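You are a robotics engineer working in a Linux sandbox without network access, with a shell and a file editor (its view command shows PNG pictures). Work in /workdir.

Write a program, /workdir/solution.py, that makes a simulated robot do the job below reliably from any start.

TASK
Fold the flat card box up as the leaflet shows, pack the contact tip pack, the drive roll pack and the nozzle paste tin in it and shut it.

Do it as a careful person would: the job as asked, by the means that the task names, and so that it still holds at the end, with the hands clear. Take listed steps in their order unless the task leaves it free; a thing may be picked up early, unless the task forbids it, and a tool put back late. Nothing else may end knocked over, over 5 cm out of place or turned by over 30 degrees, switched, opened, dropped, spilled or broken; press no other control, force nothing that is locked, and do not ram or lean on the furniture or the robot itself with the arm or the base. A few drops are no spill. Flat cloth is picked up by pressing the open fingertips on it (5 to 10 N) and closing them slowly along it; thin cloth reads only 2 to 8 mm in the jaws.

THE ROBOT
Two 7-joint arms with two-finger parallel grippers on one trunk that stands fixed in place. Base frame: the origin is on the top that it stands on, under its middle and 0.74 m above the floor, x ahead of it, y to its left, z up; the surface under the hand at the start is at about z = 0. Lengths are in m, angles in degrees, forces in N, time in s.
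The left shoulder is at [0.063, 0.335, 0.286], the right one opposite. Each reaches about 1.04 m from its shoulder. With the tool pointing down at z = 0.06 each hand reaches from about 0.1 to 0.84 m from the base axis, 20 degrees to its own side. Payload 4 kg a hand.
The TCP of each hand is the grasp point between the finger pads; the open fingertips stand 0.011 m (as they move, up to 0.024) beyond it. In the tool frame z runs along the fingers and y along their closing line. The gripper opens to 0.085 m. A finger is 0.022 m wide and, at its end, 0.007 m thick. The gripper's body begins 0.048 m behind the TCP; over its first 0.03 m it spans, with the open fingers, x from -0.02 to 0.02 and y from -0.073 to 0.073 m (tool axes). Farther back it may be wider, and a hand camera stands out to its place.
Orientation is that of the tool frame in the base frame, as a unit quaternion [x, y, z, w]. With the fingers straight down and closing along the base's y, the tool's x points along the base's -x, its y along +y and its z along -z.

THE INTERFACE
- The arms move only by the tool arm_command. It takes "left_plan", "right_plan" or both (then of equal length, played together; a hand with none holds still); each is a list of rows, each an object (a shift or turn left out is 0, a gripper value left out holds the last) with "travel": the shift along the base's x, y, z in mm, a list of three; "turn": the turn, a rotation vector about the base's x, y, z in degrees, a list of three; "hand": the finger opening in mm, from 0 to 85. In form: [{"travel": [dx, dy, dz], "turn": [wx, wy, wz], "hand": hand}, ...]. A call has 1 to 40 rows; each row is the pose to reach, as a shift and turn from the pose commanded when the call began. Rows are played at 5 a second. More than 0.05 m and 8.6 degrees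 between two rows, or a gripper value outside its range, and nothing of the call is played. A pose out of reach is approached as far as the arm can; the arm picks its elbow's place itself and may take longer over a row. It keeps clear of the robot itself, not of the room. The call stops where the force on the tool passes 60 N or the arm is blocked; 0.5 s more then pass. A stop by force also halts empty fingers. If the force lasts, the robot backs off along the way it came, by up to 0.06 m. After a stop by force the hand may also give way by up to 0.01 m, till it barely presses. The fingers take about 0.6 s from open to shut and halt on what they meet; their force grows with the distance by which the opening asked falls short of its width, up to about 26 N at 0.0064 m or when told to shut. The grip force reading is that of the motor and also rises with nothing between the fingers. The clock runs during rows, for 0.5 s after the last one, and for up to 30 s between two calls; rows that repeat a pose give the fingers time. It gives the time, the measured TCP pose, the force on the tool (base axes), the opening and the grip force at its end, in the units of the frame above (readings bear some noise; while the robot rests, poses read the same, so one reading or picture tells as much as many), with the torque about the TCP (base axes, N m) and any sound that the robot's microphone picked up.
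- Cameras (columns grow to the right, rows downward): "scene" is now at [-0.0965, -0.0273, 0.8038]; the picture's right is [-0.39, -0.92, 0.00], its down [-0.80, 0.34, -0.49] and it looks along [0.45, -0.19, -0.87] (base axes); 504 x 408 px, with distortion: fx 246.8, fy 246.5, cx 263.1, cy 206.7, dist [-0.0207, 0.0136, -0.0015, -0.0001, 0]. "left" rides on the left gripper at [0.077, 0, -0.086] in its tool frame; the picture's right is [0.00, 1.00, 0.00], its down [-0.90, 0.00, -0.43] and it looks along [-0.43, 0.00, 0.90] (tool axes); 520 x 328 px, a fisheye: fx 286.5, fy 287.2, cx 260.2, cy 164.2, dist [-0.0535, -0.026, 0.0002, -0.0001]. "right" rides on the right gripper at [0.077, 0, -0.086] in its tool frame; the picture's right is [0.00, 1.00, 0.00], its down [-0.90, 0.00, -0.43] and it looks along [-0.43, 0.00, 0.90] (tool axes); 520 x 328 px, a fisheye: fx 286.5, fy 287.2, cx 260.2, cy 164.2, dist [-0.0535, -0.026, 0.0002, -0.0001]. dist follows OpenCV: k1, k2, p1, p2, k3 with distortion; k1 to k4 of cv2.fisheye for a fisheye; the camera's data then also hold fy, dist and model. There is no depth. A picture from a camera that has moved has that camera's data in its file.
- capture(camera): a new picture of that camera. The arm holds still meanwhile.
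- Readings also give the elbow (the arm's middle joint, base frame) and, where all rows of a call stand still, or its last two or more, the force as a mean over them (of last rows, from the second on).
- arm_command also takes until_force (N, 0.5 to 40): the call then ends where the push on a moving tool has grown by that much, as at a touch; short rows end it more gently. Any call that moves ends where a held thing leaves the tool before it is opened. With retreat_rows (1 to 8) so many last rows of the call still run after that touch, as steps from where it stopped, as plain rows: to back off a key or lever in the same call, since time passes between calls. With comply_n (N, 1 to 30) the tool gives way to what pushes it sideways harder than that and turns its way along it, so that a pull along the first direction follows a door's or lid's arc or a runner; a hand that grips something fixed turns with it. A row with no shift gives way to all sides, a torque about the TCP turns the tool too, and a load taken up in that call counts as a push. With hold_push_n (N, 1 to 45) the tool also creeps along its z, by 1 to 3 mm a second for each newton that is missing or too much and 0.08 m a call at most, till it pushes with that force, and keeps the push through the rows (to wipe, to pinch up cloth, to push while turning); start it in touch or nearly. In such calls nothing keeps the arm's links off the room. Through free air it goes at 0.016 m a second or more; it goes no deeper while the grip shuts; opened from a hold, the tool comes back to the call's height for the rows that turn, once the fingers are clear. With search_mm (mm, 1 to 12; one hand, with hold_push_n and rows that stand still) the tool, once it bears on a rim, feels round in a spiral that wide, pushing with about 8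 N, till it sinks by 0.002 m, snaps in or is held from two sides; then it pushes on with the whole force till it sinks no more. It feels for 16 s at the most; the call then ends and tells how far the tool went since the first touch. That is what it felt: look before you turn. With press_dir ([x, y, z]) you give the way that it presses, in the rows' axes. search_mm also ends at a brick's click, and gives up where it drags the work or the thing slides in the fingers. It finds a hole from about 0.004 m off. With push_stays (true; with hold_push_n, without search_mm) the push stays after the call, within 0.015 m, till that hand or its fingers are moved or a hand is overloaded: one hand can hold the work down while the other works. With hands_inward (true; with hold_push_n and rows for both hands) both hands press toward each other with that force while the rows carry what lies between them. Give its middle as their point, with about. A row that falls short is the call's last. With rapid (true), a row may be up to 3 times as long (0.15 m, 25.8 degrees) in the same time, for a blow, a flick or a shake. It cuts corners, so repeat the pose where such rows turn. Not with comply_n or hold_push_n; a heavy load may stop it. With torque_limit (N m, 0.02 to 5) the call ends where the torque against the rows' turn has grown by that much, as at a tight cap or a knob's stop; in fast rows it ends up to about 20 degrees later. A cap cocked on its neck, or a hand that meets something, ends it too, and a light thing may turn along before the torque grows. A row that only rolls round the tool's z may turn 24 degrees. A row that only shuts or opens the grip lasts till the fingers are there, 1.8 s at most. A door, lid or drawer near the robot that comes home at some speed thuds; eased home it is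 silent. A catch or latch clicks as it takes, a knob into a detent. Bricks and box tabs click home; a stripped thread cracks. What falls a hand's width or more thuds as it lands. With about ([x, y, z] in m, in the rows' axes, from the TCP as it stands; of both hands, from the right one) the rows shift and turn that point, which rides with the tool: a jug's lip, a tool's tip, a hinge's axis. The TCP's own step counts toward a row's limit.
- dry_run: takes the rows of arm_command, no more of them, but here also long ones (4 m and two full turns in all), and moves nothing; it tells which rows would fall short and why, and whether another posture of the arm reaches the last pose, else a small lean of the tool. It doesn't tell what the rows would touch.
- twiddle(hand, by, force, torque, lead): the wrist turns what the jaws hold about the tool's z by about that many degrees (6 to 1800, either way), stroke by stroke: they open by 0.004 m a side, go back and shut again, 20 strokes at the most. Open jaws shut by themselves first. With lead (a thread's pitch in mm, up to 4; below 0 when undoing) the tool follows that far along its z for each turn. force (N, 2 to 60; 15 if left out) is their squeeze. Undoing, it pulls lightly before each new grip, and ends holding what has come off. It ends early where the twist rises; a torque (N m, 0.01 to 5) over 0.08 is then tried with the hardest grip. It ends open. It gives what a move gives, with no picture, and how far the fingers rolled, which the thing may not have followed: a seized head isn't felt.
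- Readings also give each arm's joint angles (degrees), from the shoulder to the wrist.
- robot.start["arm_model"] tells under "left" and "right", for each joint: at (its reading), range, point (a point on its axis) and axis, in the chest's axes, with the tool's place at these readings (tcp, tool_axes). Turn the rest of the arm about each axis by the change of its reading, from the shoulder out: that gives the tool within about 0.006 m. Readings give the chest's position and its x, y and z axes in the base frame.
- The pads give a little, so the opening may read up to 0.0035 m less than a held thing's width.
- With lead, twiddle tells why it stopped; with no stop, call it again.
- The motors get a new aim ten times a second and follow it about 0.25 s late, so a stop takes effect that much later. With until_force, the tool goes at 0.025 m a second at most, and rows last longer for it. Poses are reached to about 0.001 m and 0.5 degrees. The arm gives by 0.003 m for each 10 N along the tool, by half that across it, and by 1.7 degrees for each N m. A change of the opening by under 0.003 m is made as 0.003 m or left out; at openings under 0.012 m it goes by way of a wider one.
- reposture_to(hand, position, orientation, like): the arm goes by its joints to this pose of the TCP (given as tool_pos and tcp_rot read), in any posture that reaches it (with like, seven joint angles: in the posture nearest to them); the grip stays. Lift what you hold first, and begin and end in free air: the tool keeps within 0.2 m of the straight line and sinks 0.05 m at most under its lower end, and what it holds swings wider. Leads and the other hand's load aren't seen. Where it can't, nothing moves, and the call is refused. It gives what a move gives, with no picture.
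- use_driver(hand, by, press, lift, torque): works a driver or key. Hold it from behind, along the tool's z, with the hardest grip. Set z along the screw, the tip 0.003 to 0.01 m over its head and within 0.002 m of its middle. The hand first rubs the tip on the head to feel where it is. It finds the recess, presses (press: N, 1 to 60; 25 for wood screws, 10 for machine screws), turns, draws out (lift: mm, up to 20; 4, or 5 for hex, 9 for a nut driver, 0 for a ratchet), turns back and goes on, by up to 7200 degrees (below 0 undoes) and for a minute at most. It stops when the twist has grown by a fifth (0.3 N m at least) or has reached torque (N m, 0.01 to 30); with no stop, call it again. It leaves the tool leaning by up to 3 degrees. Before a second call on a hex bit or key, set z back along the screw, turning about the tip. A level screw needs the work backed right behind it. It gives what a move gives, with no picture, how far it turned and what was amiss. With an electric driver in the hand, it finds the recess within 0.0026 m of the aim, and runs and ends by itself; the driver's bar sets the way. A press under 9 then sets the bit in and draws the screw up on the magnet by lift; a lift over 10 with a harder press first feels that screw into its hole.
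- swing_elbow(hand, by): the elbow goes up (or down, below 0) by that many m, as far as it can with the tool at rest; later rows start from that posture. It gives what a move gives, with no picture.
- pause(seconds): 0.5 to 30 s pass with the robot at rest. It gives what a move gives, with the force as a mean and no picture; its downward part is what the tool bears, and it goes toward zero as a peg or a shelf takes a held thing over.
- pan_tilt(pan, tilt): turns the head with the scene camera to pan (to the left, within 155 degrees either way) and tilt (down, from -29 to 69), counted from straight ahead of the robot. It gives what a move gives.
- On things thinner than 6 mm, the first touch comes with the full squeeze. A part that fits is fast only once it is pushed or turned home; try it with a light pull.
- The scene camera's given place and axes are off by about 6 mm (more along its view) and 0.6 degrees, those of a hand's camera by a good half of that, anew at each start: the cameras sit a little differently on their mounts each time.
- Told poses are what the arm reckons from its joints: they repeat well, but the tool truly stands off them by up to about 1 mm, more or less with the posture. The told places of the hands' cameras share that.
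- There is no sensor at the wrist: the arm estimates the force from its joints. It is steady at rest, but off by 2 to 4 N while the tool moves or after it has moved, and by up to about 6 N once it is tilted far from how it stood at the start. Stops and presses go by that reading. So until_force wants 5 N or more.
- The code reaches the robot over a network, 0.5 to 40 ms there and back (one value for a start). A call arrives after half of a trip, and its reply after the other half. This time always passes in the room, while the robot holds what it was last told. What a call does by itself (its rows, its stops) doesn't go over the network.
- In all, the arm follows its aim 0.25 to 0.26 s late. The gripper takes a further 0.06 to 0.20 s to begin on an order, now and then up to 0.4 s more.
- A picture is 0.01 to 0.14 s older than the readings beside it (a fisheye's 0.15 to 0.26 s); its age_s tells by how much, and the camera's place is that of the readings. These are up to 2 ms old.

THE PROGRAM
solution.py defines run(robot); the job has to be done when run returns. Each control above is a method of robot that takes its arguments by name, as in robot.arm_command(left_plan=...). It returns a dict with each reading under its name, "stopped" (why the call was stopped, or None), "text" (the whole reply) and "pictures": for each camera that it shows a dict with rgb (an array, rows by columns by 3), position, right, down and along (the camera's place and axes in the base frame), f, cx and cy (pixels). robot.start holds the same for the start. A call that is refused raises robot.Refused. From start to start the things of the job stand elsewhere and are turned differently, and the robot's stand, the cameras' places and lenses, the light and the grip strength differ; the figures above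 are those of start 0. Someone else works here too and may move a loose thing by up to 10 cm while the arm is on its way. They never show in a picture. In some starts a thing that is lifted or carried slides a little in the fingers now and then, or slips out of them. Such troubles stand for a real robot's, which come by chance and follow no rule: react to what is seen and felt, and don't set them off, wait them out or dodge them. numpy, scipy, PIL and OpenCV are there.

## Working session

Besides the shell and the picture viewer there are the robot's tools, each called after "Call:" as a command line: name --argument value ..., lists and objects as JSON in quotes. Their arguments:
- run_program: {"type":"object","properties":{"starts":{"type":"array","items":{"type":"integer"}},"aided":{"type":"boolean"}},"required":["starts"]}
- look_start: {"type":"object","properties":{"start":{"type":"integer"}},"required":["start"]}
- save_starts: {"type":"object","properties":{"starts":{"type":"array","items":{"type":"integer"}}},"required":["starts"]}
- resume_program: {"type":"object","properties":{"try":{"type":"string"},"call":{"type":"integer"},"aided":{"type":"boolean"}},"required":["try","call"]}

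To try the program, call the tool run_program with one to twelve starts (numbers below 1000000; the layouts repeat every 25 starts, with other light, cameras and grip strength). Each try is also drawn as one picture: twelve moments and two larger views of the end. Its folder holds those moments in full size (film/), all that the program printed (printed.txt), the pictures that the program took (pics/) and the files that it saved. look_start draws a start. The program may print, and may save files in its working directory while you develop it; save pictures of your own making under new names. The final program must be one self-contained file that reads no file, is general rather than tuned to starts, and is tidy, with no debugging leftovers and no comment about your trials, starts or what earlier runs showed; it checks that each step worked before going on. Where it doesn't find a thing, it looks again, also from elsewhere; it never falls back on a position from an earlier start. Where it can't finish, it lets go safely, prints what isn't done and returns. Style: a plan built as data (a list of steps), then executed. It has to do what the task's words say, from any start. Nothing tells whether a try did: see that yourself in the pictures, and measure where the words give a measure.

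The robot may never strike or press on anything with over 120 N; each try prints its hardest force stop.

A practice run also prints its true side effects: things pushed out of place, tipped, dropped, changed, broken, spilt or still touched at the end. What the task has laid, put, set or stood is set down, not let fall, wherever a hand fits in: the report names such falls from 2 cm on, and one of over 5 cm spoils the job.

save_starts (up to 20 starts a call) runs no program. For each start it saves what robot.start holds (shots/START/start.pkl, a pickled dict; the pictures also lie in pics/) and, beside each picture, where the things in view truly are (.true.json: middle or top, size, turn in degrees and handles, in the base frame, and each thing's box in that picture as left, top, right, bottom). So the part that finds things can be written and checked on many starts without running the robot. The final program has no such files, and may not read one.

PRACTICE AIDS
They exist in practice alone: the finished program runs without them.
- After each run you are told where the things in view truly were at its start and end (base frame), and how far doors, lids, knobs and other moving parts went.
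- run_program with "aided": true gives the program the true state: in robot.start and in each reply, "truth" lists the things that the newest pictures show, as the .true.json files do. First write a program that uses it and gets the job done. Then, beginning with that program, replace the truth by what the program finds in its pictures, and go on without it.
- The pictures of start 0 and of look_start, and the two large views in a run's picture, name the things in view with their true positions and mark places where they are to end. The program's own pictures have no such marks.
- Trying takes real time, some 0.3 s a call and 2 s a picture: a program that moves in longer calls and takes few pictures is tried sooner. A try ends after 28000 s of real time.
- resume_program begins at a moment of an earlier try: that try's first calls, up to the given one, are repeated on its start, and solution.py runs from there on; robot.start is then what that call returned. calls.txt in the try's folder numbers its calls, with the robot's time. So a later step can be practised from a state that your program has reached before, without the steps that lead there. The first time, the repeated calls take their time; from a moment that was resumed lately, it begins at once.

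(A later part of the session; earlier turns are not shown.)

```bash
cd /workdir && cat src/g_ops.py src/h_cell.py
```

```text
# ---------------------------------------------------------------- ways to work on the box

def crease_frame(name, slide=0):
    """On the table under a crease of the flat blank, with x toward the panel's free edge."""
    panel = PANELS[name]
    along = np.cross(Z, panel.out)
    return pose(panel.hinge * vec(1, 1, 0) + slide * along, np.column_stack([panel.out, along, Z]))


def tip_extent(axes, direction):
    """Half the extent of the shut fingertips in a direction."""
    return 11 * abs(axes[:, 0] @ direction) + 7 * abs(axes[:, 1] @ direction)


def stances(camera_sides, leans=(0, -12, 12, -24, 24)):
    """Hand axes for work on a crease along y, each with its cost."""
    return [(upright(side, Y, lean), abs(lean) / 160) for side in camera_sides for lean in leans]


def raised_blocks(states):
    """The blocks of all panels that stand off the table in any of the states."""
    blocks = {frame.round().tobytes(): (frame, half) for angles in states for frame, half in panel_blocks(angles) if frame[2, 2] < 0.99}
    return list(blocks.values())


def clear_ways(ways, poses, blocks, margin):
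    """Those of the ways whose poses [way, pose, 4, 4] keep the hand clear of the blocks."""
    balls, room = hand_balls(poses, np.array([[way.opening] for way in ways], float)), np.full(len(ways), np.inf)
    for block in blocks:
        room = np.minimum(room, (block_distance(balls, *block) - HAND_BALLS[:, 3]).min((1, 2)))
    return [way for way, clear in zip(ways, room > margin) if clear]


def holding_ways(xs, ys, states, leans=(12, 26, 40)):
    """Ways to press the card down with shut fingers, clear of the panels in all of the states."""
    ways = []
    for lean, bearing, spin in product(leans, range(0, 360, 45), range(0, 360, 90)):
        axes = upright(turn(Z, bearing + spin) @ X, turn(Z, bearing) @ X, lean)
        for x, y in product(xs, ys):
            down = pose([x, y, CARD + tip_extent(axes, Z)], axes)
            ways.append(Way(np.array([shifted(down, 75 * Z), down]), cost=lean / 300))
    poses = np.array([[shifted(way.poses[1], rise * Z) for rise in (0, 30)] for way in ways])
    return clear_ways(ways, poses, raised_blocks(states), 5)


def viewing_ways(point):
    """Ways to aim a hand's camera at a point from well above."""
    ways = []
    for (lean, bearing), spin, distance in product(
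            [(0, 0), *product((20, 40, 60), range(0, 360, 45))], range(0, 360, 30), (330, 450)):
        axes = upright(turn(Z, spin) @ X, turn(Z, bearing) @ X, lean)
        sight = axes @ LENS_AXIS
        place = point - distance * sight - axes @ LENS_PLACE
        if place[2] > 130:
            ways.append(Way(pose(place, axes)[None], 85, 1 + sight[2] + distance / 900 - 0.4))
    return ways


def lifting_ways(name, length, slides, keys, opening=0):
    ways = []
    for slide, (axes, cost) in product(slides, stances((Y, -Y))):
        frame = crease_frame(name, slide)
        poses = [frame @ pose([out, 0, up], turn(Y, sum(lean)) @ axes) for out, up, *lean in [(length + 14, 80), (length + 14, 3)] + keys]
        ways.append(Way(np.array(poses), opening, cost + abs(slide) / 600, {"frame": frame, "axes": axes}))
    return ways


class Stroke:
    """Poses of the working hand in the plane across a crease."""

    def __init__(self, way, box):
        self.frame, self.axes = box @ way.detail["frame"], way.detail["axes"]
        self.out = self.frame[:3, 0]

    def at(self, out, up, opening=0, lean=0):
        """The back of the inner finger is `out` from the crease and its tip `up`; the wrist leans outward."""
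        tilt = turn(Y, lean)
        axes = tilt @ self.axes
        place = vec(out, 0, up + tip_extent(self.axes, Z)) + (tip_extent(self.axes, X) + opening / 2) * tilt[:, 0] + tip_retreat(opening) * axes[:, 2]
        return self.frame @ pose(place, axes), opening


class PadStroke(Stroke):
    """The same for the pad of the outer finger; the hand leans so that the inner finger clears flat card."""

    def at(self, out, up, opening=70, lean=5):
        cosine, sine = cos_sin(lean)
        return super().at(out - (7 + opening) * cosine, up + (14 + opening) * sine, opening, lean)


def arc(stroke, centre, radius, angles):
    cosine, sine = cos_sin(angles)
    return [stroke.at(out, up) for out, up in zip(centre[0] + radius * cosine, centre[1] + radius * sine)]


def tip_up(rig, hand, stroke, edge, length, angle):
    """Lifts a flat panel by friction on its edge, so that it stays raised far enough for a finger to get under it."""
    rig.move(hand, stroke.at(edge + 7, 8))
    table = rig.bear(hand, stroke.at(edge + 7, 0)[0], -4 * Z, 6)
    stroke.frame = shifted(stroke.frame, table[:3, 3] - stroke.at(edge + 7, 0)[0][:3, 3])
    rig.move(hand, rig.loaded(hand, stroke.at(edge + 1, 0)[0], -2 * stroke.out - 2 * Z), step=4)
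    caught = rig.bear(hand, stroke.at(edge, 0)[0], -15 * stroke.out - 3 * Z, 9)
    off = (caught - stroke.at(edge, 0)[0])[:3, 3] @ stroke.out
    log('   catch off',round(off,1),rig.force(hand)@stroke.frame[:3,:3], 'table',round(stroke.frame[2,3],1))
    stroke.frame = shifted(stroke.frame, off * stroke.out)
    angles, crease = angle * np.linspace(0, 1, 18) ** 1.3, (edge - length, 0)
    pushes = [-np.interp(a, (20, 50), (15, 8)) * (cos_sin(a)[0] * stroke.out + cos_sin(a)[1] * Z) for a in angles]
    rig.move(hand, *[rig.loaded(hand, point, push) for (point, _), push in zip(arc(stroke, crease, length, angles), pushes)],
             *arc(stroke, crease, length + vec(3, 8, 10), angle * vec(.9, .65, .4)), step=14)


def fold_over(rig, hand, stroke, length, angle, dwell):
    """Sweeps a panel that stands ajar far past upright and holds it there, so that it springs back to upright."""
    def on_face(a):
        cosine, sine = cos_sin(a)
        return stroke.at((length - 14) * cosine + 1.5 * sine, 1.5 + (length - 14) * sine - 1.5 * cosine)

    rig.move(hand, stroke.at(length + 9, 25), stroke.at(length + 7, 2.5), step=15)
    rig.move(hand, *arc(stroke, (0, -11), length - 1.5, np.arange(18, 86, 8)), *map(on_face, np.linspace(92, angle, 8)), step=8)
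    rig.insist(hand)
    rig.wait(dwell)
    log('   overfold',rig.force(hand),(rig.measured(hand)-on_face(angle)[0])[:3,3]@stroke.frame[:3,:3])
    rig.move(hand, *map(on_face, np.linspace(angle, 80, 5)[1:]), stroke.at(22, 32), stroke.at(22, 80))


def ear_ways(sx, sy):
    """The shut fingers sweep an ear in by its foot; then they open and squeeze it flat against the side."""
    ways = []
    for side, (outward, endward, cost) in product((Y, -Y), ((18, 0, 0), (18, 12, .03), (18, 24, .12), (24, -8, .15))):
        def at(out, along, up, lean=2):
            axes = turn(Y, lean) @ upright(side, sx * sy * Y, endward)
            return crease_frame(("side", sx)) @ pose([out, sx * sy * (EAR_Y + along), up + 11 * abs(axes[2, 0])], axes)

        def sweep(angle, opening=0):
            (cosine, sine), late = cos_sin(angle), np.clip((angle - 35) / 30, 0, 1)
            radius = 46 - 4 * late
            return at(9 - radius * sine - 7 * late + opening / 2, 12.5 + radius * cosine, 11 + 13 * late,
                      outward + (2 - outward) * late), opening

        shut = (at(-2, -34, 26), 0)
        moves = [
            [(at(74, 42, 75, outward), 0), at(54, 42, 12, outward)],
            [sweep(angle) for angle in range(-39, 66, 13)],
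            [sweep(65, opening) for opening in (14, 28, 42, 56, 64, 64)],
            [sweep(80, 64), sweep(90, 64), at(-8, 2, 25)] + [(at(out, along, 26), opening) for out, along, opening in (
                (-14, -4, 52), (-15, -12, 48), (-14, -20, 42), (-10, -27, 30), (-6, -32, 16))] + [shut, shut, shut],
            [(at(-2, -34, 26), 36), at(-2, -34, 26), at(-8, -36, 36), *[at(-21, -36, 36)] * 4, at(-8, -36, 50), at(-2, -36, 85)]]
        keys = [moves[0][0][0], moves[0][1], sweep(45)[0], sweep(90, 64)[0], shut[0], moves[-1][-1]]
        ways.append(Way(np.array(keys), 40, cost, {"moves": moves}))
    return ways


def carried(frame, waypoints):
    return [(frame @ point[0], point[1]) if isinstance(point, tuple) else frame @ point for point in waypoints]


def fold_ear(rig, hand, way, box):
    for k, waypoints in enumerate(way.detail["moves"]):
        rig.move(hand, *carried(box, waypoints), step=30 if k == 0 else 12)


def pinching_ways(walls):
    """Ways to take hold of a raised wall from above."""
    ways = []
    for name, slide, (axes, cost) in product(walls, (0, -25, 25), stances((Y, -Y), (0, -15, 15, -30, 30))):
        grip = crease_frame(name, slide) @ pose([-3.5 * (name == "front"), 0, 24 + tip_extent(axes, Z)], axes)
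        ways.append(Way(np.array([shifted(grip, 62 * Z), grip]), 45, cost + abs(slide) / 500))
    return ways


ROLL_OVER = [(20, 80), (-12, 86), (-20, 86, 14, 4), (-28, 83, 30, 8), (-34, 79, 44, 12), (-38, 74, 58, 15), (-38, 74, 58, 15),
             (-43, 60, 58, 15), (-49, 52, 58, 15), (-51, 45, 50, 12), (-49, 36, 45, 6), (-45, 28, 43), (-41, 21, 42, -7),
             (-37, 16, 39, -12), (-31, 15, 33, -13), (-27, 15, 29, -13)]
SQUEEZE = [(-25, 16, 26, -12), (-23, 16, 22, -11), (-21, 17, 20, -8), (-18, 18, 15, -4), (-15.5, 20, 10, 0)]


def roll_front(rig, hand, stroke):
    """Stands the front wall up, rolls its inner half over the ears and pinches it till the tabs click into the floor."""
    def astride(up, opening):
        return stroke.at(-10.5 - opening / 2, up, opening)

    rig.move(hand, stroke.at(118, 6), stroke.at(103, 6), *arc(stroke, (0, -20), 96, np.arange(20, 66, 5)), step=8)
    rig.move(hand, *[stroke.at(*point) for point in ROLL_OVER], step=8)
    rig.move(hand, *[(stroke.at(*point)[0], 0) for point in SQUEEZE], step=8)
    rig.heard = ""
    for opening in (7, 5, 8):
        rig.move(hand, *[astride(20, opening)] * 4, astride(11, opening), astride(11, opening), step=3)
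        log('   lock', opening, round(rig.opening(hand), 1), rig.force(hand), rig.heard)
        if "click" in rig.heard:
            break
        rig.move(hand, *[astride(14, 15)] * 2, astride(20, 15))
    rig.move(hand, *[astride(14, 30)] * 2, astride(85, 30))


def lid_point(back, lid, radius):
    """Where a point of the lid is, out from the back wall's crease and up, for the angles of the two creases."""
    return WALL_HEIGHT * np.array(cos_sin(back)) + radius * np.array(cos_sin(back + lid))


def raise_back(rig, hand, stroke, pad):
    """Lifts the lid by its edge, takes hold of it, stands the back wall upright by it and lays the lid down again."""
    def held(back, lid, longer=0, higher=0):
        return pad.at(*lid_point(back, lid, FLAP_Y - LID_Y + longer) + (0, 22 + higher), 0, 0)[0]

    length = FLAP_Y + TUCK - LID_Y
    edge = WALL_HEIGHT + length
    tip_up(rig, hand, stroke, edge, length, 48)
    pad.frame = stroke.frame
    rig.move(hand, stroke.at(edge + 12, 100), *[pad.at(edge + 9, 100, 70, 8)] * 2, pad.at(edge + 9, 12, 70, 8), step=20)
    path = np.vstack([np.linspace(first, last, 6) for first, last in (
        ((0, 10, 70), (0, 38, 70)), ((1, 40, 65), (6, 52, 40)), ((7, 53, 36), (12, 56, 16)))])
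    rig.move(hand, *[pad.at(*lid_point(back, lid, length - 4) - (0, 22), opening, 8) for back, lid, opening in path],
             *[pad.at(*lid_point(12, 56, length - 4) - (8, 22), 0, 8)] * 4, step=12)
    rig.move(hand, *[held(*angles) for angles in np.linspace((14, 56), (90, 22), 10)], held(90, 22, 1), held(90, 22, 1))
    rig.move(hand, *[held(*angles, -1) for angles in np.linspace((80, 22), (30, 15), 7)],
             *[held(*angles, 0, 5) for angles in np.linspace((25, 12), (0, 0), 5)])
    rig.move(hand, *[pad.at(edge - 4, 60, 70, 0)] * 3, pad.at(edge, 140, 70, 0))


def on_lid(rise, radius):
    """A point of the lid's outer face, out from the back wall's crease and up, as the lid is pushed over."""
    back = np.interp(rise, (16, 50, 85, 110, 128), (7, 27, 50, 72, 90))
    return lid_point(back, rise - back, radius) + CARD / 2 * np.array(cos_sin(rise - 90))


PUSH_OVER = ([on_lid(rise, FLAP_Y - LID_Y + 1.5) - (0, 27) for rise in range(16, 90, 8)]
             + [on_lid(*step) for step in ((95, 118), (102, 112), (108, 95), (114, 78), (120, 62), (128, 56), (136, 52), (144, 52))])
ON_LEDGE, OFF_LEDGE = (-5.6, 58.5, 0, 24), [(6, 64, 0, 24), (22, 80, 0, 16), (24, 86, 0, 8)]
TUCK_IN = [(out, up, 0, 8) for out, up in ((10, 84), (2, 76), (-6, 68), (-11, 63), (-13, 61), (-13, 61))]


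def pushing_ways():
    ways = []
    for axes, cost in stances((X, -X), (0, -14, 14, -26, 26)):
        way = Way(None, 0, cost, {"frame": crease_frame("back"), "axes": axes})
        keys = [(215, 110), (212, 20), PUSH_OVER[4], PUSH_OVER[10], PUSH_OVER[-1], on_lid(180, 52)]
        ways.append(replace(way, poses=np.array([Stroke(way, np.eye(4)).at(*key)[0] for key in keys])))
    return ways


def tucking_ways():
    """Ways to rest the fingertips on the double front wall, from where they can go on to tuck the flap in."""
    ways = []
    for axes, cost in stances((X,), (0, -12, 12, -22, 22)):
        way = Way(None, 0, cost, {"frame": crease_frame("front"), "axes": axes})
        keys = [(-5.6, 104, 0, 24), ON_LEDGE, OFF_LEDGE[-1], TUCK_IN[-1]]
        ways.append(replace(way, poses=np.array([Stroke(way, np.eye(4)).at(*key)[0] for key in keys])))
    return ways


def shut_lid(rig, hand, stroke, tuck):
    """One hand pushes the lid over and down while the other holds the tray and then guides the flap in."""
    def press(rises, force=0):
        rig.move(hand, *[rig.loaded(hand, stroke.at(*on_lid(rise, 52))[0], -force * Z) for rise in rises])

    holder = OTHER[hand]
    rig.move(hand, stroke.at(212, 20), *[stroke.at(*point) for point in PUSH_OVER], step=12)
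    rig.move(holder, *[tuck.at(*point) for point in OFF_LEDGE], step=10)
    press((148, 153))
    rig.move(holder, *[tuck.at(*point) for point in TUCK_IN], step=6)
    peek('tucked')
    press(range(156, 172, 3), 3)
    peek('in')
    rig.move(holder, tuck.at(0, 62, 0, 8), tuck.at(30, 75, 0, 12))
    peek('let go')
    press((173, 176, 178, 180, 180), 4)
    peek('home')
    rig.wait(5)


def grasp(lean, height):
    """The pose of a hand that holds an item across its width, in the item's frame."""
    axes = upright(X, X, lean)
    return pose(vec(0, 0, height + 11 * abs(axes[2, 0])) + 8 * axes[:, 2] * vec(1, 1, 0), axes)


class PackingJob(Job):
    """Takes an item from where it lies to one of some places, given in the box frame with their costs."""
    LEANS = (0, -12, 12, -24, 24)

    def __init__(self, name, places, shape, scene):
        item, rise = ITEMS[name], 80 * Z
        self.room = replace(scene, items={other: frame for other, frame in scene.items.items() if other != name})

        def ways(frames, yaws, opening):
            frames = [(frame @ flat_pose(0, 0, yaw), cost) for (frame, cost), yaw in product(frames, yaws)]
            return [Way(np.array([shifted(frame @ grasp(lean, 3), rise), frame @ grasp(lean, 3)]), opening, cost + abs(lean) / 100,
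                        {"lean": lean, "item": frame}) for (frame, cost), lean in product(frames, self.LEANS)]

        picks = [way for spare, cost in ((24, 0), (12, 0.2)) for way in ways(
            [(scene.items[name], cost)], range(0, 360, 30 if item.round else 180), item.size[1] + spare)]
        places = ways(places, (0, 180), item.size[1] + 8)
        self.picks = {hand: rate(hand, picks, np.eye(4), self.room) for hand in HANDS}
        super().__init__(clear_ways(places, np.array([way.poses for way in places]), raised_blocks([shape]), -3), [], [shape],
                         hands=tuple(hand for hand in HANDS if self.picks[hand]))

    def choose(self, box, scene):
        best, blocks = Choice(), [(box @ frame, half) for frame, half in raised_blocks([scene.angles])]
        for hand in self.hands:
            picks = clear_ways(self.picks[hand], np.array([way.poses for way in self.picks[hand]]), blocks, 0)
            for place, pick in product(rate(hand, self.works, box, self.room), picks):
                merit = min(place.merit, pick.merit + 0.4) + 0.1 * pick.merit
                if place.detail["lean"] == pick.detail["lean"] and merit > best.merit:
                    best = Choice(replace(pick, detail={**pick.detail, "place": place}), None, merit)
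        return best


def slide_by_wall(rig, hand, grip, start, goal):
    rig.move(hand, shifted(start @ grip, 62 * Z), start @ grip)
    rig.grip(hand, 0)
    rig.move(hand, *[between(start, goal, share) @ grip for share in np.linspace(0, 1, 13)[1:]], step=15)
    rig.grip(hand, 30)
    rig.nudge(hand, 62 * Z)


def drag_flat(rig, hand, grip, start, goal):
    rig.move(hand, shifted(start @ grip, 6 * Z))
    rig.bear(hand, start @ grip, -16 * Z, 12)
    rig.nudge(hand, (goal - start)[:3, 3], step=8)
    rig.nudge(hand, 80 * Z)
# ---------------------------------------------------------------- getting box and hands into place

class Cell:
    """The robot at its bench."""

    def __init__(self, robot):
        self.rig, self.scene = Rig(robot), Scene()
        self.eyes = Eyes(self.rig, self.scene)
        self.shape = {}      # the angles that the steps done so far are meant to leave
        self.packed = {}     # the items in the box, in the box frame

    def lift(self, hand):
        """Takes the load off the hand and raises it clear of the box."""
        here = self.rig.measured(hand)
        if here[2, 3] < 75:
            self.rig.move(hand, here, shifted(here, 5 * Z), shifted(here, (80 - here[2, 3]) * Z), step=15)

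    def park(self, hand, bodies):
        """Takes the arm to the nearest resting place on its own side that is well clear of the bodies."""
        side = np.sign(SHOULDER[hand][1])
        rests = [Way(pose(SHOULDER[hand] * vec(1, 1, 0) + turn(Z, side * bearing) @ vec(radius, 0, 0) + height * Z,
                          upright(turn(Z, side * bearing + spin) @ X))[None], 85)
                 for radius, height, bearing, spin in product((320, 450), (200, 340), range(-60, 141, 20), range(0, 360, 90))]
        postures = np.array([way.joints[0] for way in rate(hand, rests, np.eye(4), self.scene) if way.merit > 0.8])
        gap = body_gap(body_balls(hand, postures, 85), np.concatenate([bodies, self.rig.body(OTHER[hand])[None]])).min(1)
        order = np.argsort(norm((postures - self.rig.posture(hand)) * Router.WEIGHTS) + 3 * np.maximum(110 - gap, 0))
        if not any(self.rig.travel(hand, postures[k], self.scene, 300) for k in order[:12:3]):
            raise Trouble(f"the {hand} arm has no way to a resting place")

    def go(self, *ways):
        """Takes the arms to where their ways begin; an arm that has none gets out of the way."""
        for hand in HANDS:
            self.lift(hand)
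        for attempt in range(2):
            for way in ways[::-1] if attempt or len(ways) == 1 else ():
                other, bodies = OTHER[way.hand], body_balls(way.hand, way.joints, way.opening)
                if attempt or body_gap(bodies, self.rig.body(other)[None]).min() < 45:
                    self.park(other, bodies)
            for order in (ways, ways[::-1])[:len(ways)]:
                if all(self.rig.travel(way.hand, way.joints[0], self.scene, 1500 if attempt else 300) for way in order):
                    return
        raise Trouble("there is no free route for the arms")

    def view(self, point, hands=HANDS, unlike=None):
        """Takes a hand to where its camera looks down on the point, turned away from an earlier view; gives the way."""
        ways = viewing_ways(point)
        if unlike:
            ways = [replace(way, cost=way.cost + 0.6 * way.poses[0][:3, 0] @ unlike.poses[0][:3, 0]) for way in ways]
        way = best_single(ways, np.eye(4), self.scene, hands)
        if way:
            self.go(way)
            self.rig.grip(way.hand, way.opening)
        return way

    def survey(self):
        """Finds all things. Each hand looks at the blank from two sides, which shows how its camera sits."""
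        self.eyes.sweep()
        for hand in HANDS:
            way = None
            for _ in range(2):
                way = self.view(apply(self.scene.box, 65 * Y), [hand], way)
                if way:
                    self.eyes.watch_box([hand])

    def search(self, name):
        """Looks for the item with the hands' cameras, wherever the bench has not been seen bare."""
        for point in self.eyes.hiding_places():
            way = self.view(point)
            if way and self.eyes.spot_item(name, way.hand):
                return
        raise Trouble(f"the {name} is nowhere to be seen")

    def grips(self):
        """Ways to take hold of the box for a slide, and whether they can turn it."""
        walls = [name for name in (("side", 1), ("side", -1), "front") if name in self.shape]
        return (pinching_ways(walls), True) if walls else (holding_ways((0,), (30, 55), [], (0, 12, 26)), False)

    def slide(self, goal):
        grips, pinch = self.grips()
        way = find_slide(self.scene.box, goal, grips, self.scene)
        if way is None:
            raise Trouble("the box cannot be slid to its place")
        log('slide', way.hand, round(way.merit, 2), unapply(self.scene.box, goal[:3, 3])[:2], round(wrap(yaw_of(goal) - yaw_of(self.scene.box))), 'pinch' if pinch else 'DRAG')
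        self.go(way)
        self.rig.grip(way.hand, way.opening)
        self.eyes.watch_box([way.hand], within=12)
        (slide_by_wall if pinch else drag_flat)(self.rig, way.hand, way.detail["grip"], self.scene.box, goal)
        self.scene.box = goal
        self.eyes.doubt(shift=10 if pinch else 40, yaw=3 if pinch else 8)
        self.eyes.watch_box([way.hand])

    def prepare(self, steps, later, choosy):
        """Picks one of the steps and how to do it. If none goes well where the box lies, slides it.

        A choosy search leaves out cramped places and awkward postures."""
        jobs, least = [step.job(self.shape, self.scene) for step in steps], 0.3 if choosy else FAIR
        for wanted in (GOOD, 0.3, least, least, least):
            choices = [job.choose(self.scene.box, self.scene) for job in jobs]
            step, choice = max(zip(steps, choices), key=lambda option: option[1].merit)
            if choice.merit > wanted or not jobs[0].moves_with_box:
                break
            shape = {name: angle for done in [self.shape] + [step.result for step in steps] for name, angle in done.items()}
            slides = Stations(self.scene, *self.grips()).find(
                jobs, [step.job(shape, self.scene) for step in later], max(choice.merit + 0.12, least), 28 * choosy)
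            if not slides:
                break
            for slide in slides:
                self.slide(slide.detail["goal"])
            choice = Choice()
        if choice.merit < least:
            return step, Choice()
        log('choice', step, round(choice.merit, 2), choice.work.hand, choice.work.poses[1][:3, 3], choice.work.poses[1][:3, 2], *(['hold', choice.hold.poses[1][:3, 3], choice.hold.poses[1][:3, 2]] if choice.hold else []))
        return step, choice

    def take_hold(self, choice, force):
        """Brings both hands over the box, looks at it once more and presses it down with one of them."""
        rig, hold = self.rig, choice.hold
        self.go(hold, choice.work)
        rig.play({hand: [(rig.aim[hand], 0)] for hand in HANDS if rig.opening(hand) > 2} or {hold.hand: [rig.aim[hold.hand]]})
        self.eyes.watch_box(HANDS, within=12)
        rig.move(hold.hand, self.scene.box @ hold.poses[0], shifted(self.scene.box @ hold.poses[1], 6 * Z))
        rig.bear(hold.hand, self.scene.box @ hold.poses[1], -force * Z, 12)

    def let_go(self):
        """Frees both hands from whatever they touch."""
        for hand in HANDS:
            self.lift(hand)
```

```bash
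cd /workdir && cat src/i_steps.py dev/debug.py dev/aided.py dev/e.py dev/mk.sh
```

```text
# ---------------------------------------------------------------- the steps

FLOOR_SPOTS = (-50, -25, 0, 25, 50)
LID_FOOTING = np.array([(-50, 150, 0), (50, 150, 0), (-50, 265, 0), (50, 265, 0)], float)


class Fold:
    """A step that folds part of the box with one hand while the other holds the box down."""
    press = 34
    result, accepted = {}, {}

    def __init__(self):
        self.jobs = {}

    def job(self, shape, scene):
        key = frozenset(shape.items())
        if key not in self.jobs:
            self.jobs[key] = self.make_job(shape)
        return self.jobs[key]

    def crowding(self, scene):
        return {name for name, frame in scene.items.items() if apart(frame, scene.box)[0] < 420}

    def perform(self, cell, choice):
        cell.take_hold(choice, self.press)
        try:
            self.act(cell, choice.work, choice.hold)
        finally:
            cell.let_go()
            cell.eyes.doubt(shift=3, yaw=1.5, expected=self.result)
        cell.eyes.watch_box(HANDS, needed=self.accepted)

    def is_done(self, cell):
        return all(low <= cell.scene.angles.get(name, 0) <= high for name, (low, high) in self.accepted.items())


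class RaiseSide(Fold):
    def __init__(self, sx):
        super().__init__()
        self.panel, self.ears = ("side", sx), [("ear", sx, sy) for sy in (1, -1)]
        self.result = {self.panel: 90, **dict.fromkeys(self.ears, -28)}
        self.accepted = {self.panel: (84, 102)}

    def __str__(self):
        return f"raise the {'right' if self.panel[1] > 0 else 'left'} side"

    def make_job(self, shape):
        states = [{**shape, self.panel: side, **dict.fromkeys(self.ears, ear)}
                  for side, ear in ((10, 0), (25, 0), (45, 0), (90, 0), (115, 0), (140, 0), (155, -60), (120, -30), (90, -30))]
        return Job(lifting_ways(self.panel, WALL_HEIGHT, (0, -30, 30), [(10, 35), (-22, 22), (30, 80)]),
                   holding_ways(FLOOR_SPOTS, (-30, 0, 30), states), states)

    def act(self, cell, work, hold):
        stroke = Stroke(work, cell.scene.box)
        if cell.scene.angles.get(self.panel, 0) < 16:
            tip_up(cell.rig, work.hand, stroke, WALL_HEIGHT, WALL_HEIGHT, 70)
        fold_over(cell.rig, work.hand, stroke, WALL_HEIGHT, 158, 5)


class FoldEar(Fold):
    def __init__(self, sx, sy):
        super().__init__()
        self.panel = ("ear", sx, sy)
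        self.result, self.accepted = {self.panel: 90}, {self.panel: (80, 115)}

    def __str__(self):
        return f"fold the {'right' if self.panel[1] > 0 else 'left'} {'back' if self.panel[2] > 0 else 'front'} ear in"

    def make_job(self, shape):
        states = [{**shape, self.panel: angle} for angle in (-28, 0, 45, 90, 130, 170)]
        return Job(ear_ways(*self.panel[1:]), holding_ways(FLOOR_SPOTS, (-45, 0, 45), states), states)

    def act(self, cell, work, hold):
        fold_ear(cell.rig, work.hand, work, cell.scene.box)


class RollFront(Fold):
    result = {"front": 90, "top": 90, "inner": 90}
    accepted = {"front": (84, 96), "top": (70, 110), "inner": (75, 110)}

    def __str__(self):
        return "roll the front wall over the ears and lock it"

    def make_job(self, shape):
        states = [{**shape, "front": front, "top": top, "inner": top} for front, top in ((0, 6), (12, 15), (45, 10), (90, 0), (90, 25), (90, 45), (90, 70))]
        keys = [(60, 70), (20, 88), (-2, 66, 15), (-5, 20, -13), (-3, 85)]
        return Job(lifting_ways("front", -INNER_EDGE - WALL_Y, (0, -15, 15), keys, 50),
                   holding_ways((-25, 0, 25), (0, 25, 45), states), states)

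    def act(self, cell, work, hold):
        stroke = Stroke(work, cell.scene.box)
        if sum(cell.scene.angles.get(name, 0) for name in self.result) < 16:
            tip_up(cell.rig, work.hand, stroke, -INNER_EDGE - WALL_Y, 55, 84)
            stroke.frame = shifted(stroke.frame, 2.7 * stroke.out)
        roll_front(cell.rig, work.hand, stroke)


class CreaseBack(Fold):
    result = {"back": 7, "lid": 9, "flap": 45}
    accepted = {"flap": (25, 75)}

    def __str__(self):
        return "fold the back wall up and lay the lid back"

    def make_job(self, shape):
        creases = ((0, 0), (0, 40), (46, 42), (90, 0), (55, 0))
        states = [{**shape, "back": back, "lid": lid} for back, lid in creases + ((0, 5), (7, 9), (0, 26), (30, 15))]
        keys = [tuple(lid_point(back, lid, 180) - (35 * (back < 40), 0)) for back, lid in creases]
        return Job(lifting_ways("back", FLAP_Y + TUCK - WALL_Y, (0, -25, 25), keys, 70),
                   holding_ways((-25, 0, 25), (-25, 0, 25), states), states, LID_FOOTING)

    def act(self, cell, work, hold):
        raise_back(cell.rig, work.hand, Stroke(work, cell.scene.box), PadStroke(work, cell.scene.box))


class FoldLidEdge(Fold):
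    """Folds a wing or the flap, with the lid pressed flat."""

    def __init__(self, panel, name, slides, overfold, rest, accepted):
        super().__init__()
        self.panel, self.name, self.slides, self.overfold = panel, name, slides, overfold
        self.result, self.accepted = {panel: rest}, {panel: accepted}

    def __str__(self):
        return f"fold the lid's {self.name}"

    def make_job(self, shape):
        states = [{**shape, "back": 0, "lid": 0, self.panel: angle} for angle in (15, 45, 90, 125, self.overfold)]
        return Job(lifting_ways(self.panel, TUCK, self.slides, [(10, 30), (-22, 18), (30, 80)]),
                   holding_ways(FLOOR_SPOTS, (170, 185, 200, 220), states), states, LID_FOOTING)

    def act(self, cell, work, hold):
        cell.eyes.doubt(shift=4, yaw=1, expected={"tilt": 12, "back": 12, "lid": 0})
        cell.eyes.watch_box(HANDS)
        stroke = Stroke(work, cell.scene.box)
        if cell.scene.angles.get(self.panel, 0) < 16:
            tip_up(cell.rig, work.hand, stroke, TUCK, TUCK, 70)
        fold_over(cell.rig, work.hand, stroke, TUCK, self.overfold, 5)
        cell.eyes.doubt(expected={"tilt": 0, "back": 7, "lid": 9})


class ShutLid(Fold):
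    press = 9
    result = {"back": 90, "lid": 90, "flap": 88}
    accepted = {"back": (84, 96), "lid": (85, 100)}

    def __str__(self):
        return "shut the lid and tuck it in"

    def make_job(self, shape):
        creases = ((7, 9), (30, 25), (50, 35), (72, 40), (90, 90))
        return Job(pushing_ways(), tucking_ways(), [{**shape, "back": back, "lid": lid} for back, lid in creases])

    def act(self, cell, work, hold):
        shut_lid(cell.rig, work.hand, Stroke(work, cell.scene.box), Stroke(hold, cell.scene.box))
        cell.rig.nudge(work.hand, 60 * Z)


class Carry:
    """A step that takes an item from one place to another."""
    result = {}

    def __init__(self, name):
        self.name = name

    def perform(self, cell, choice):
        pick, place = choice.work, choice.work.detail["place"]
        origin = self.pick_up(cell, pick)
        try:
            cell.rig.move(pick.hand, origin[0], carrying=True)
            cell.go(place)
            self.deliver(cell, place)
        except Trouble:
            if self.is_held(cell.rig, pick.hand):
                cell.go(pick)
                self.set_down(cell.rig, pick.hand, origin, pick.opening, 60)
            raise

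    def is_held(self, rig, hand):
        return abs(rig.opening(hand) - ITEMS[self.name].size[1]) < 8

    def pick_up(self, cell, pick):
        """Gives the poses over the item and at it."""
        rig, items, seen = cell.rig, cell.scene.items, cell.scene.items[self.name]
        cell.go(pick)
        rig.grip(pick.hand, pick.opening)
        cell.eyes.watch_item(self.name, pick.hand, within=25)
        above, down = items[self.name] @ np.linalg.inv(seen) @ pick.poses
        rig.move(pick.hand, above, shifted(down, 30 * Z))
        rig.move(pick.hand, down, step=8, until_force=8)
        if rig.aim[pick.hand][2, 3] < down[2, 3] + 5:
            rig.grip(pick.hand, 0)
        if not self.is_held(rig, pick.hand):
            rig.grip(pick.hand, pick.opening)
            raise Trouble(f"the fingers did not close on the {self.name}")
        del items[self.name]
        return above, down

    def set_down(self, rig, hand, poses, opening, leeway):
        above, down = poses
        rig.move(hand, above, carrying=True)
        if self.is_held(rig, hand):
            rig.move(hand, shifted(down, -1.5 * Z), step=6, until_force=6)
        if not self.is_held(rig, hand):
            raise Trouble(f"the {self.name} slipped out of the fingers")
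        if rig.aim[hand][2, 3] > down[2, 3] + leeway:
            raise Trouble(f"the {self.name} met something on its way down")
        log('   placed', rig.opening(hand), rig.force(hand), rig.measured(hand)[:3, 3] - down[:3, 3])
        rig.grip(hand, opening)
        rig.move(hand, above)


class Pack(Carry):
    def __init__(self, name, slot):
        super().__init__(name)
        self.slot = pose([*slot, CARD], turn(Z, 90))

    def __str__(self):
        return f"pack the {self.name}"

    def job(self, shape, scene):
        return PackingJob(self.name, [(self.slot, 0)], shape, scene)

    def crowding(self, scene):
        return {name for name, frame in scene.items.items() if apart(frame, scene.items[self.name])[0] < 100} - {self.name}

    def deliver(self, cell, place):
        cell.eyes.watch_box([place.hand], within=12)
        self.set_down(cell.rig, place.hand, cell.scene.box @ place.poses, place.opening, 24)
        cell.packed[self.name] = place.detail["item"]
        cell.eyes.watch_box([place.hand])

    def is_done(self, cell):
        return self.name in cell.packed


class SetAside(Carry):
    """Moves an item that leaves too little room for the work on the box."""

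    def __str__(self):
        return f"set the {self.name} aside"

    def crowding(self, scene):
        return set()

    def job(self, shape, scene):
        spots = bench_points(scene, 60)
        spots = spots[(scene.inset(spots) > 70) & (scene.distance(spots + 20 * Z) > 90) & (norm(spots - scene.box[:3, 3]) > 500)]
        axes = scene.items[self.name][:3, :3]
        places = [(np.linalg.inv(scene.box) @ pose(spot, axes), norm(spot - scene.items[self.name][:3, 3]) / 2000) for spot in spots]
        job = PackingJob(self.name, places, shape, scene)
        job.moves_with_box = False
        return job

    def deliver(self, cell, place):
        self.set_down(cell.rig, place.hand, cell.scene.box @ place.poses, place.opening, 8)
        cell.scene.items[self.name] = cell.scene.box @ place.detail["item"]

    def is_done(self, cell):
        return self.name in cell.scene.items


def make_plan():
    """The stages in the leaflet's order. The steps of one stage may be done in any order."""
    return [
        [RaiseSide(sx) for sx in (1, -1)],
        [FoldEar(sx, sy) for sx in (1, -1) for sy in (1, -1)],
        [RollFront()],
        [CreaseBack()],
        [FoldLidEdge(("wing", 1), "right wing", (20, 0), 160, 92, (86, 105)),
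         FoldLidEdge(("wing", -1), "left wing", (-20, 0), 160, 92, (86, 105)),
         FoldLidEdge("flap", "flap", (0, -25, 25), 120, 65, (58, 76))],
        [Pack("contact tip pack", (-30, -25))],
        [Pack("drive roll pack", (30, -18))],
        [Pack("nozzle paste tin", (-24, 41))],
        [ShutLid()]]


def execute(cell, plan):
    """Works through the plan, taking each step out of it once it is seen to be done."""
    setbacks, unmoved = 0, set(ITEMS)
    while plan:
        save_state(cell, plan)
        try:
            for name in ITEMS:
                if name not in cell.scene.items and name not in cell.packed:
                    cell.search(name)
            crowding = plan[0][0].crowding(cell.scene) & unmoved
            step, choice = cell.prepare(plan[0], plan[1] if len(plan) > 1 else [], bool(crowding))
            if not choice.work and crowding:
                plan.insert(0, [SetAside(name) for name in sorted(crowding)])
                unmoved -= crowding
                continue
            if not choice.work and isinstance(step, SetAside):
                del plan[0]
                continue
            if not choice.work:
                raise Trouble(f"the hands cannot get into place to {step}")
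            step.perform(cell, choice)
            if not step.is_done(cell):
                raise Trouble(f"it did not work out to {step}")
        except Trouble as trouble:
            print(f"Setback: {trouble}")
            cell.let_go()
            setbacks += 1
            if setbacks > SETBACKS:
                return
            continue
        print(f"Done: {step}", cell.rig.reading['clock'], cpu())
        cell.shape.update(step.result)
        plan[0].remove(step)
        if not plan[0]:
            del plan[0]
            setbacks = 0


SETBACKS = 2


def run(robot):
    cell, plan = Cell(robot), make_plan()
    cell.survey()
    execute(cell, plan)
    for stage in plan:
        for step in stage:
            print(f"Not done: {step}")


# ---------------------------------------------------------------- DEVELOPMENT ONLY
import time, json, pickle
np.set_printoptions(precision=1,suppress=True,linewidth=150)
def log(*a): print(*a)
def cpu(): return f'cpu {time.process_time():.0f}'
MOCK=False; VERBOSE=False; RIG=None
def log_reply(rig,o):
    if not MOCK:
        with open('contact.txt','a') as f:
            for h in HANDS: f.write(json.dumps(dict(h=h,t=o['clock'],aim=rig.aim[h].round(4).tolist(),m=rig.measured(h).round(4).tolist(),F=list(o[h+'_contact_force']),T=list(o[h+'_torque']),q=list(o[h+'_joint angles']),w=o[h+'_gripper_width'],stop=o['stopped']))+'\n')
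    for l in o['text'].split('\n'):
        k=l.split(':')[0]
        if k in('clock','chest position','chest axes','head pan, tilt') or k.startswith(('left_','right_')) or 'joints allow' in k or 'as much as was asked' in l or not l: continue
        print('   !',o['clock'],l[:170])
def log_stride(rig,h,q):
    d=np.array(rig.reading[h+'_joint angles'])-q
    if np.abs(d).max()>12 or VERBOSE: print('  stride',h,rig.reading['clock'],np.round(q),'off',np.round(d))
def log_bear(rig,h,further,force):
    if VERBOSE: print('     bear',round(further,1),'want',force,'felt',-rig.force(h))
TN={'front wall':'front','wall top':'top','inner wall':'inner','back wall':'back','lid':'lid','lid flap':'flap'}
for _n,_s in(('right',1),('left',-1)):
    TN[_n+' side']=('side',_s); TN[_n+' lid wing']=('wing',_s); TN[_n+' front ear']=('ear',_s,-1); TN[_n+' back ear']=('ear',_s,1)
def short(k): return k if isinstance(k,str) else 'RL'[k[1]<0]+('' if len(k)<3 else 'bf'[k[2]<0])+k[0]
def read_truth(T):
    out=dict(angles={},items={})
    for t in T:
        if 'centre' not in t: continue
        n=t['name']; f=flat_pose(t['centre'][0]*1000,t['centre'][1]*1000,t.get('yaw',0))
        if 'now' in t: out['angles'][TN[n[14:]]]=t['now']
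        elif n=='flat card box':
            tilt=t['tilt']; out['angles']['tilt']=tilt; out['box']=f@flat_pose(0,-WALL_Y*(1-cos_sin(tilt)[0]),0)
        elif n=='leaflet': out['leaflet']=f
        elif n in ITEMS: out['items'][n]=f; out[n]=t
    return out
def peek(tag,only=('back','lid','flap','wing')):
    if MOCK: return
    T=read_truth(RIG.robot.capture(camera='left').get('truth',[])+RIG.robot.capture(camera='right').get('truth',[]))
    print('  peek',tag,' '.join(sorted(f'{short(k)}={v:.0f}' for k,v in T['angles'].items() if any(o in short(k) for o in only))),*[RIG.force(h) for h in HANDS])
_print=print
def print(*a,**k):
    if MOCK: return _print(*a,**k)
    with open('log.txt','a') as f: _print(*a,file=f)
    if LOUD or str(a[0]).startswith(('Setback','Traceback')) or (str(a[0]).startswith('Not done') and not SAID): _print(*a)
    if str(a[0]).startswith('Not done'): SAID.append(1)
LOUD=False; SAID=[]
def save_state(cell,plan):
    if True:
        with open(MOCK+'.pkl' if MOCK else 'states.pkl','ab') as f: pickle.dump(dict(clock=cell.rig.reading['clock'],scene=cell.scene.__dict__,shape=cell.shape,packed=cell.packed,plan=[[str(s) for s in st] for st in plan]),f)
def restore(robot,folder):
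    global LOUD; LOUD=True
    S=[]
    with open('/workdir/runs/'+folder+'/states.pkl','rb') as f:
        while True:
            try: S.append(pickle.load(f))
            except EOFError: break
    s=[s for s in S if s['clock']<=robot.start['clock']+.05][-1]; cell=Cell(robot); cell.scene.__dict__.update(s['scene']); cell.shape,cell.packed=s['shape'],s['packed']
    names=sum(s['plan'],[]); plan=[[x for x in st if str(x) in names] for st in make_plan()]
    return cell,[st for st in plan if st]
LEAFLETS={}
class Eyes:
    """Stand-in that reads the truth and records pictures."""
    def __init__(s,rig,scene):
        global RIG
        s.rig,s.scene=rig,scene; RIG=rig; s.n=0; s.doubts=[]
    def shot(s,cam,kind):
        if MOCK: return []
        r=s.rig.robot.capture(camera=cam)
        s.last=r['pictures'][cam]; pic=dict(r['pictures'][cam]); pic['rgb']=cv2.imencode('.png',pic['rgb'])[1]
        with open('looks.pkl','ab') as f:
            pickle.dump(dict(n=s.n,kind=kind,cam=cam,pic=pic,truth=r['truth'],reading={k:v for k,v in s.rig.reading.items() if k not in('pictures','truth','text','arm_model')},box=s.scene.box,angles=dict(s.scene.angles),items=dict(s.scene.items),doubts=s.doubts),f)
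        s.doubts=[]
        return r['truth']
    def sweep(s):
        T=list(s.rig.robot.start['truth']); V=[]; C=Camera('scene'); sc=s.scene
        B=np.vstack([s.rig.body(h) for h in HANDS]+[TRUNK_BALLS[:,:3]]),np.r_[BALL_RADII,BALL_RADII,TRUNK_BALLS[:,3]]+3
        for pan in(-144,-72,0,72,144):
            s.rig.take(s.rig.robot.pan_tilt(pan=pan,tilt=58),()); T+=s.shot('scene','survey')
            if not MOCK: V.append(View(C,s.last,*B))
        T=read_truth(T); sc.box=T['box']; sc.items=T['items']
        if MOCK:
            sc.leaflet=T['leaflet']
            if abs(yaw_of(sc.box))<120: sc.bench=flat_pose(0,0,-45)@flat_pose(304,105,0); sc.bench_half=vec(594,353)
            else: sc.bench=flat_pose(0,0,90)@flat_pose(150*(sc.box[1,3]>100),52,0); sc.bench_half=vec(550+150*(sc.box[1,3]>100),353)
        else:
            sc.bench,sc.bench_half=find_bench(V); sc.leaflet=T.get('leaflet')
            if sc.leaflet is None: sc.leaflet=find_leaflet(V,sc.bench,sc.bench_half-90,40)[0]
        s.aim_head(sc.box[:3,3])
        print('bench',sc.bench[:2,3],round(yaw_of(sc.bench),1),sc.bench_half,'leaflet',sc.leaflet[:2,3],round(yaw_of(sc.leaflet)),'box',sc.box[:2,3],round(yaw_of(sc.box)),list(sc.items))
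    def hiding_places(s): return [s.rig.aim[h][:3,3]*vec(1,1,0) for h in HANDS]+[s.scene.box[:3,3]]
    def spot_item(s,name,hand):
        s.n+=1; T=read_truth(s.shot(hand,('spot',name))+s.shot('scene',('extra',)))
        if name in T['items']: s.scene.items[name]=T['items'][name]; print('  found',T[name])
        return name in T['items']
    def aim_head(s,p):
        d=p-vec(-120,0,800); s.rig.take(s.rig.robot.pan_tilt(pan=float(np.clip(np.degrees(np.arctan2(d[1],d[0])),-150,150)),tilt=float(min(68,np.degrees(np.arctan2(800,norm(d[:2])))))),())
    def doubt(s,shift=0,yaw=0,expected={}):
        s.scene.angles.update(expected); s.doubts.append((shift,yaw,dict(expected)))
    def watch_box(s,hands,within=None,needed={}):
        s.n+=1; T=read_truth(sum([s.shot(h,('box',within,dict(needed))) for h in hands],[])); sc=s.scene
        if MOCK: return
        if 'box' not in T or any(k not in T['angles'] for k in needed): print('  (scene look)'); s.aim_head(sc.box[:3,3]); T2=read_truth(s.shot('scene',('extra',))); T={**T2,**T,'angles':{**T2['angles'],**T['angles']}}
        out=[f'{short(k)}={v:.0f}' for k,v in T['angles'].items() if abs(v-sc.angles.get(k,0))>2.5 or k in needed]; sc.angles.update(T['angles']); moved=0
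        if 'box' in T:
            d=unapply(sc.box,T['box'][:3,3]); a=wrap(yaw_of(T['box'])-yaw_of(sc.box)); sc.box=T['box']; moved=norm(d)+abs(a)*2
            if norm(d)>2 or abs(a)>1.1: out.append(f'MOVED {d[:2]} {a:.0f}')
        for n,f in T['items'].items():
            if n in sc.items:
                if apart(f,sc.items[n])[0]>3: out.append(f'ITEM {n} {apart(f,sc.items[n])[0]:.0f}')
                sc.items[n]=f
            elif not within: out.append(f"[{n[:3]} {unapply(sc.box,1000*np.array(T[n]['centre']))} {wrap(yaw_of(f)-yaw_of(sc.box)):.0f} t{T[n]['tilt']}]")
        if out: print('  look',' '.join(sorted(out)))
        if within and moved>within: raise Trouble('the box has been moved')
    def watch_item(s,name,hand,within):
        s.n+=1; T=read_truth(s.shot(hand,('item',name)))
        if MOCK: return
        f=T['items'].get(name)
        if f is None: s.scene.items.update(read_truth(s.shot('scene',('extra',)))['items']); raise Trouble('item not seen')
        d=apart(f,s.scene.items[name]); s.scene.items[name]=f
        if d[0]>within or d[1]>20: raise Trouble(f'the {name} has been moved {d}')
_find=Stations.find
def find(s,jobs,later,least):
    out=[]
    for st in (s,Stations(replace(s.scene,items={}),s.grips,s.shape[2]>1)):
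        r=_find(st,jobs,later,least); out.append(r)
        if r:
            g=r[-1].detail['goal']; n=np.argmin(np.abs(st.frames-g).sum((1,2)))
            tr=min((norm(apply(g,card_points(st.scene.angles))[card_points(st.scene.angles)[:,2]>CARD][:,None]-TRUNK_BALLS[:,:3])-TRUNK_BALLS[:,3]).min(initial=999),999)
            out.append(f"{len(r)} eff {st.effort[n]:.0f} at {g[:2,3].round()} {yaw_of(g):.0f} pr {sum(st.prospect(j,np.array([n]))[0] for j in jobs):.1f}+{sum(st.prospect(j,np.array([n]))[0] for j in later):.1f} tr {tr:.0f}")
        else: out.append('none')
    print('FIND',out[1],' || ',out[3]); return out[0]
Stations.find=find
_mp=make_plan
def make_plan(): return _mp()[:4]
#!/bin/bash
# aided build: dev/mk.sh [extra files]
cd /workdir; cat src/[a-e]_*.py src/f1_view.py src/[g-i]_*.py dev/debug.py dev/aided.py "$@" > solution.py
```

```bash
cd /workdir && for s in 0 21 16 9; do echo "=== $s"; grep -v stride runs/067_start$s/log.txt | awk '/Done: roll/{p=1} p' | head -42 | cut -c1-220; done
```

```text
=== 0
Done: roll the front wall over the ears and lock it 538.5 cpu 17
choice fold the back wall up and lay the lid back 0.92 right [  0. 332.   3.] [ 0.  0. -1.] hold [  0.  -25.    5.3] [ 0.   0.2 -1. ]
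   catch off -1.9 [14.  -0.2  4.1] table -0.4
  look back=-0 flap=10 lid=0
Setback: it did not work out to fold the back wall up and lay the lid back
choice fold the back wall up and lay the lid back 0.92 right [  0. 332.   3.] [ 0.  0. -1.] hold [  0.  -25.    5.3] [ 0.   0.2 -1. ]
   catch off 3.9 [15.6  0.1  3.2] table -0.3
  look flap=41
Done: fold the back wall up and lay the lid back 619.9 cpu 18
choice fold the lid's flap 0.85 right [  0. 332.   3.] [ 0.  0. -1.] hold [  0.  170.   10.1] [ 0.   0.6 -0.8]
  look back=7 lid=5
   overfold [ 0.2 -3.2  3.1] [-0.3  0.1 -0.2]
  look flap=69
Done: fold the lid's flap 653.3 cpu 18
choice fold the lid's right wing 0.84 right [141. 200.   3.] [ 0.  0. -1.] hold [-50.  200.    7.5] [ 0.   0.6 -0.8]
  look back=6 lid=6
   catch off -1.3 [16.   0.3  4.2] table -0.3
   overfold [-2.6 -1.1  3.3] [-0.3  0.1 -0.3]
  look Rwing=93
Done: fold the lid's right wing 707.5 cpu 19
choice fold the lid's left wing 0.79 right [-141.  200.    3.] [ 0.  -0.2 -1. ] hold [  0.  185.   10.1] [ 0.   0.6 -0.8]
  look back=7 lid=5
   catch off -2.4 [15.  -0.8  4.9] table -0.4
   overfold [0.3 1.2 5.2] [-0.5 -0.9 -0.4]
  look Lwing=92 MOVED [2.6 0.1] 0
Done: fold the lid's left wing 759.6 cpu 20
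choice pack the contact tip pack 0.71 right [ 666.1 -332.     7.5] [ 0.4  0.1 -0.9]
   placed 42.0 [-1.1 -0.6  1.4] [-0.1  0.3  0.8]
  look MOVED [-2.2  0.2] 0 [con [-30.2 -25.   12. ] 90 t0]
Done: pack the contact tip pack 790.6 cpu 20
choice pack the drive roll pack 0.72 right [ 619.1 -463.1    7.5] [-0.1 -0.4 -0.9]
   placed 39.9 [0.2 1.1 3. ] [0.2 0.6 0.1]
  look [con [-29.3 -25.5  12. ] 90 t0] [dri [ 29.5 -18.9  12. ] 91 t0]
Done: pack the drive roll pack 817.7 cpu 21
choice pack the nozzle paste tin 0.85 right [ 706.8 -204.5    5.3] [ 0.1  0.2 -1. ]
   placed 49.5 [ 0.1 -0.6  2.6] [ 0.4 -0.1  0.5]
  look [con [-29.3 -25.5  12. ] 90 t0] [dri [ 29.5 -18.9  12. ] 91 t0] [noz [-24.2  41.3  13. ] 120 t0]
Done: pack the nozzle paste tin 843.0 cpu 21
choice shut the lid and tuck it in 0.59 right [  0.  299.6  23.1] [ 0.4  0.  -0.9] hold [  0. -81.  54.] [ 0.   0.4 -0.9]
  peek tucked Lwing=92 Rwing=93 back=90 flap=99 lid=62 [-0.9  0.6  1.1] [ 0.1 -1.2  4.2]
  peek in Lwing=92 Rwing=93 back=90 flap=105 lid=77 [-1.3  2.1  0.3] [ 1.1 -1.5  8.5]
  peek let go Lwing=92 Rwing=93 back=90 flap=97 lid=80 [-0.2 -1.1 -0.4] [ 2.3 -0.7  5. ]
=== 21
Done: roll the front wall over the ears and lock it 359.1 cpu 12
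slide right 0.92 [44. 44.] -45 pinch
choice fold the back wall up and lay the lid back 0.79 left [  0. 332.   3.] [-0.2  0.  -1. ] hold [  0.  -25.    5.3] [ 0.   0.2 -1. ]
   catch off -2.7 [16.9 -0.8  2.7] table 0.0
   ! 412.0 left hand out of reach, approached as far as the arm can: row 10 (row 10: the arm would meet the other arm; short by 0.004 m and 0.0 degrees)
   ! 413.9 right hand out of reach, approached as far as the arm can: row 4 (row 4: the arm would meet the other arm; short by 0.014 m and 0.0 degrees)
Setback: the arm stopped: out of reach
   ! 414.9 right hand out of reach, approached as far as the arm can: row 2 (row 2: the arm would meet the other arm; short by 0.005 m and 0.0 degrees)
=== 16
Done: roll the front wall over the ears and lock it 388.2 cpu 13
slide left 0.92 [ -66. -110.] -27 pinch
choice fold the back wall up and lay the lid back 0.75 right [  0. 332.   3.] [ 0.4  0.  -0.9] hold [  0.  -25.    5.3] [ 0.1  0.1 -1. ]
   catch off -2.6 [15.1 -2.2  4.8] table 0.1
   ! 454.1 right hand out of reach, approached as far as the arm can: row 10 (row 10: the arm would meet the other arm; short by 0.019 m and 0.0 degrees)
   ! 456.3 left hand out of reach, approached as far as the arm can: row 8 (row 8: the arm would meet the other arm; short by 0.014 m and 0.0 degrees)
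Setback: the arm stopped: out of reach
   ! 457.2 left hand out of reach, approached as far as the arm can: row 2 (row 2: the arm would meet the other arm; short by 0.005 m and 0.0 degrees)
=== 9
Done: roll the front wall over the ears and lock it 487.3 cpu 17
choice fold the back wall up and lay the lid back 0.91 left [  0. 332.   3.] [ 0.  0. -1.] hold [0.  0.  7.8] [-0.3  0.3 -0.9]
Setback: the robot refused: it found no way there; nothing moved
choice fold the back wall up and lay the lid back 0.91 left [  0. 332.   3.] [ 0.  0. -1.] hold [0.  0.  7.8] [-0.3  0.3 -0.9]
Setback: the robot refused: it found no way there; nothing moved
choice fold the back wall up and lay the lid back 0.91 left [  0. 332.   3.] [ 0.  0. -1.] hold [0.  0.  7.8] [-0.3  0.3 -0.9]
Setback: the robot refused: it found no way there; nothing moved
Not done: fold the back wall up and lay the lid back
Not done: fold the lid's right wing
Not done: fold the lid's left wing
Not done: fold the lid's flap
Not done: pack the contact tip pack
Not done: pack the drive roll pack
Not done: pack the nozzle paste tin
Not done: shut the lid and tuck it in
```

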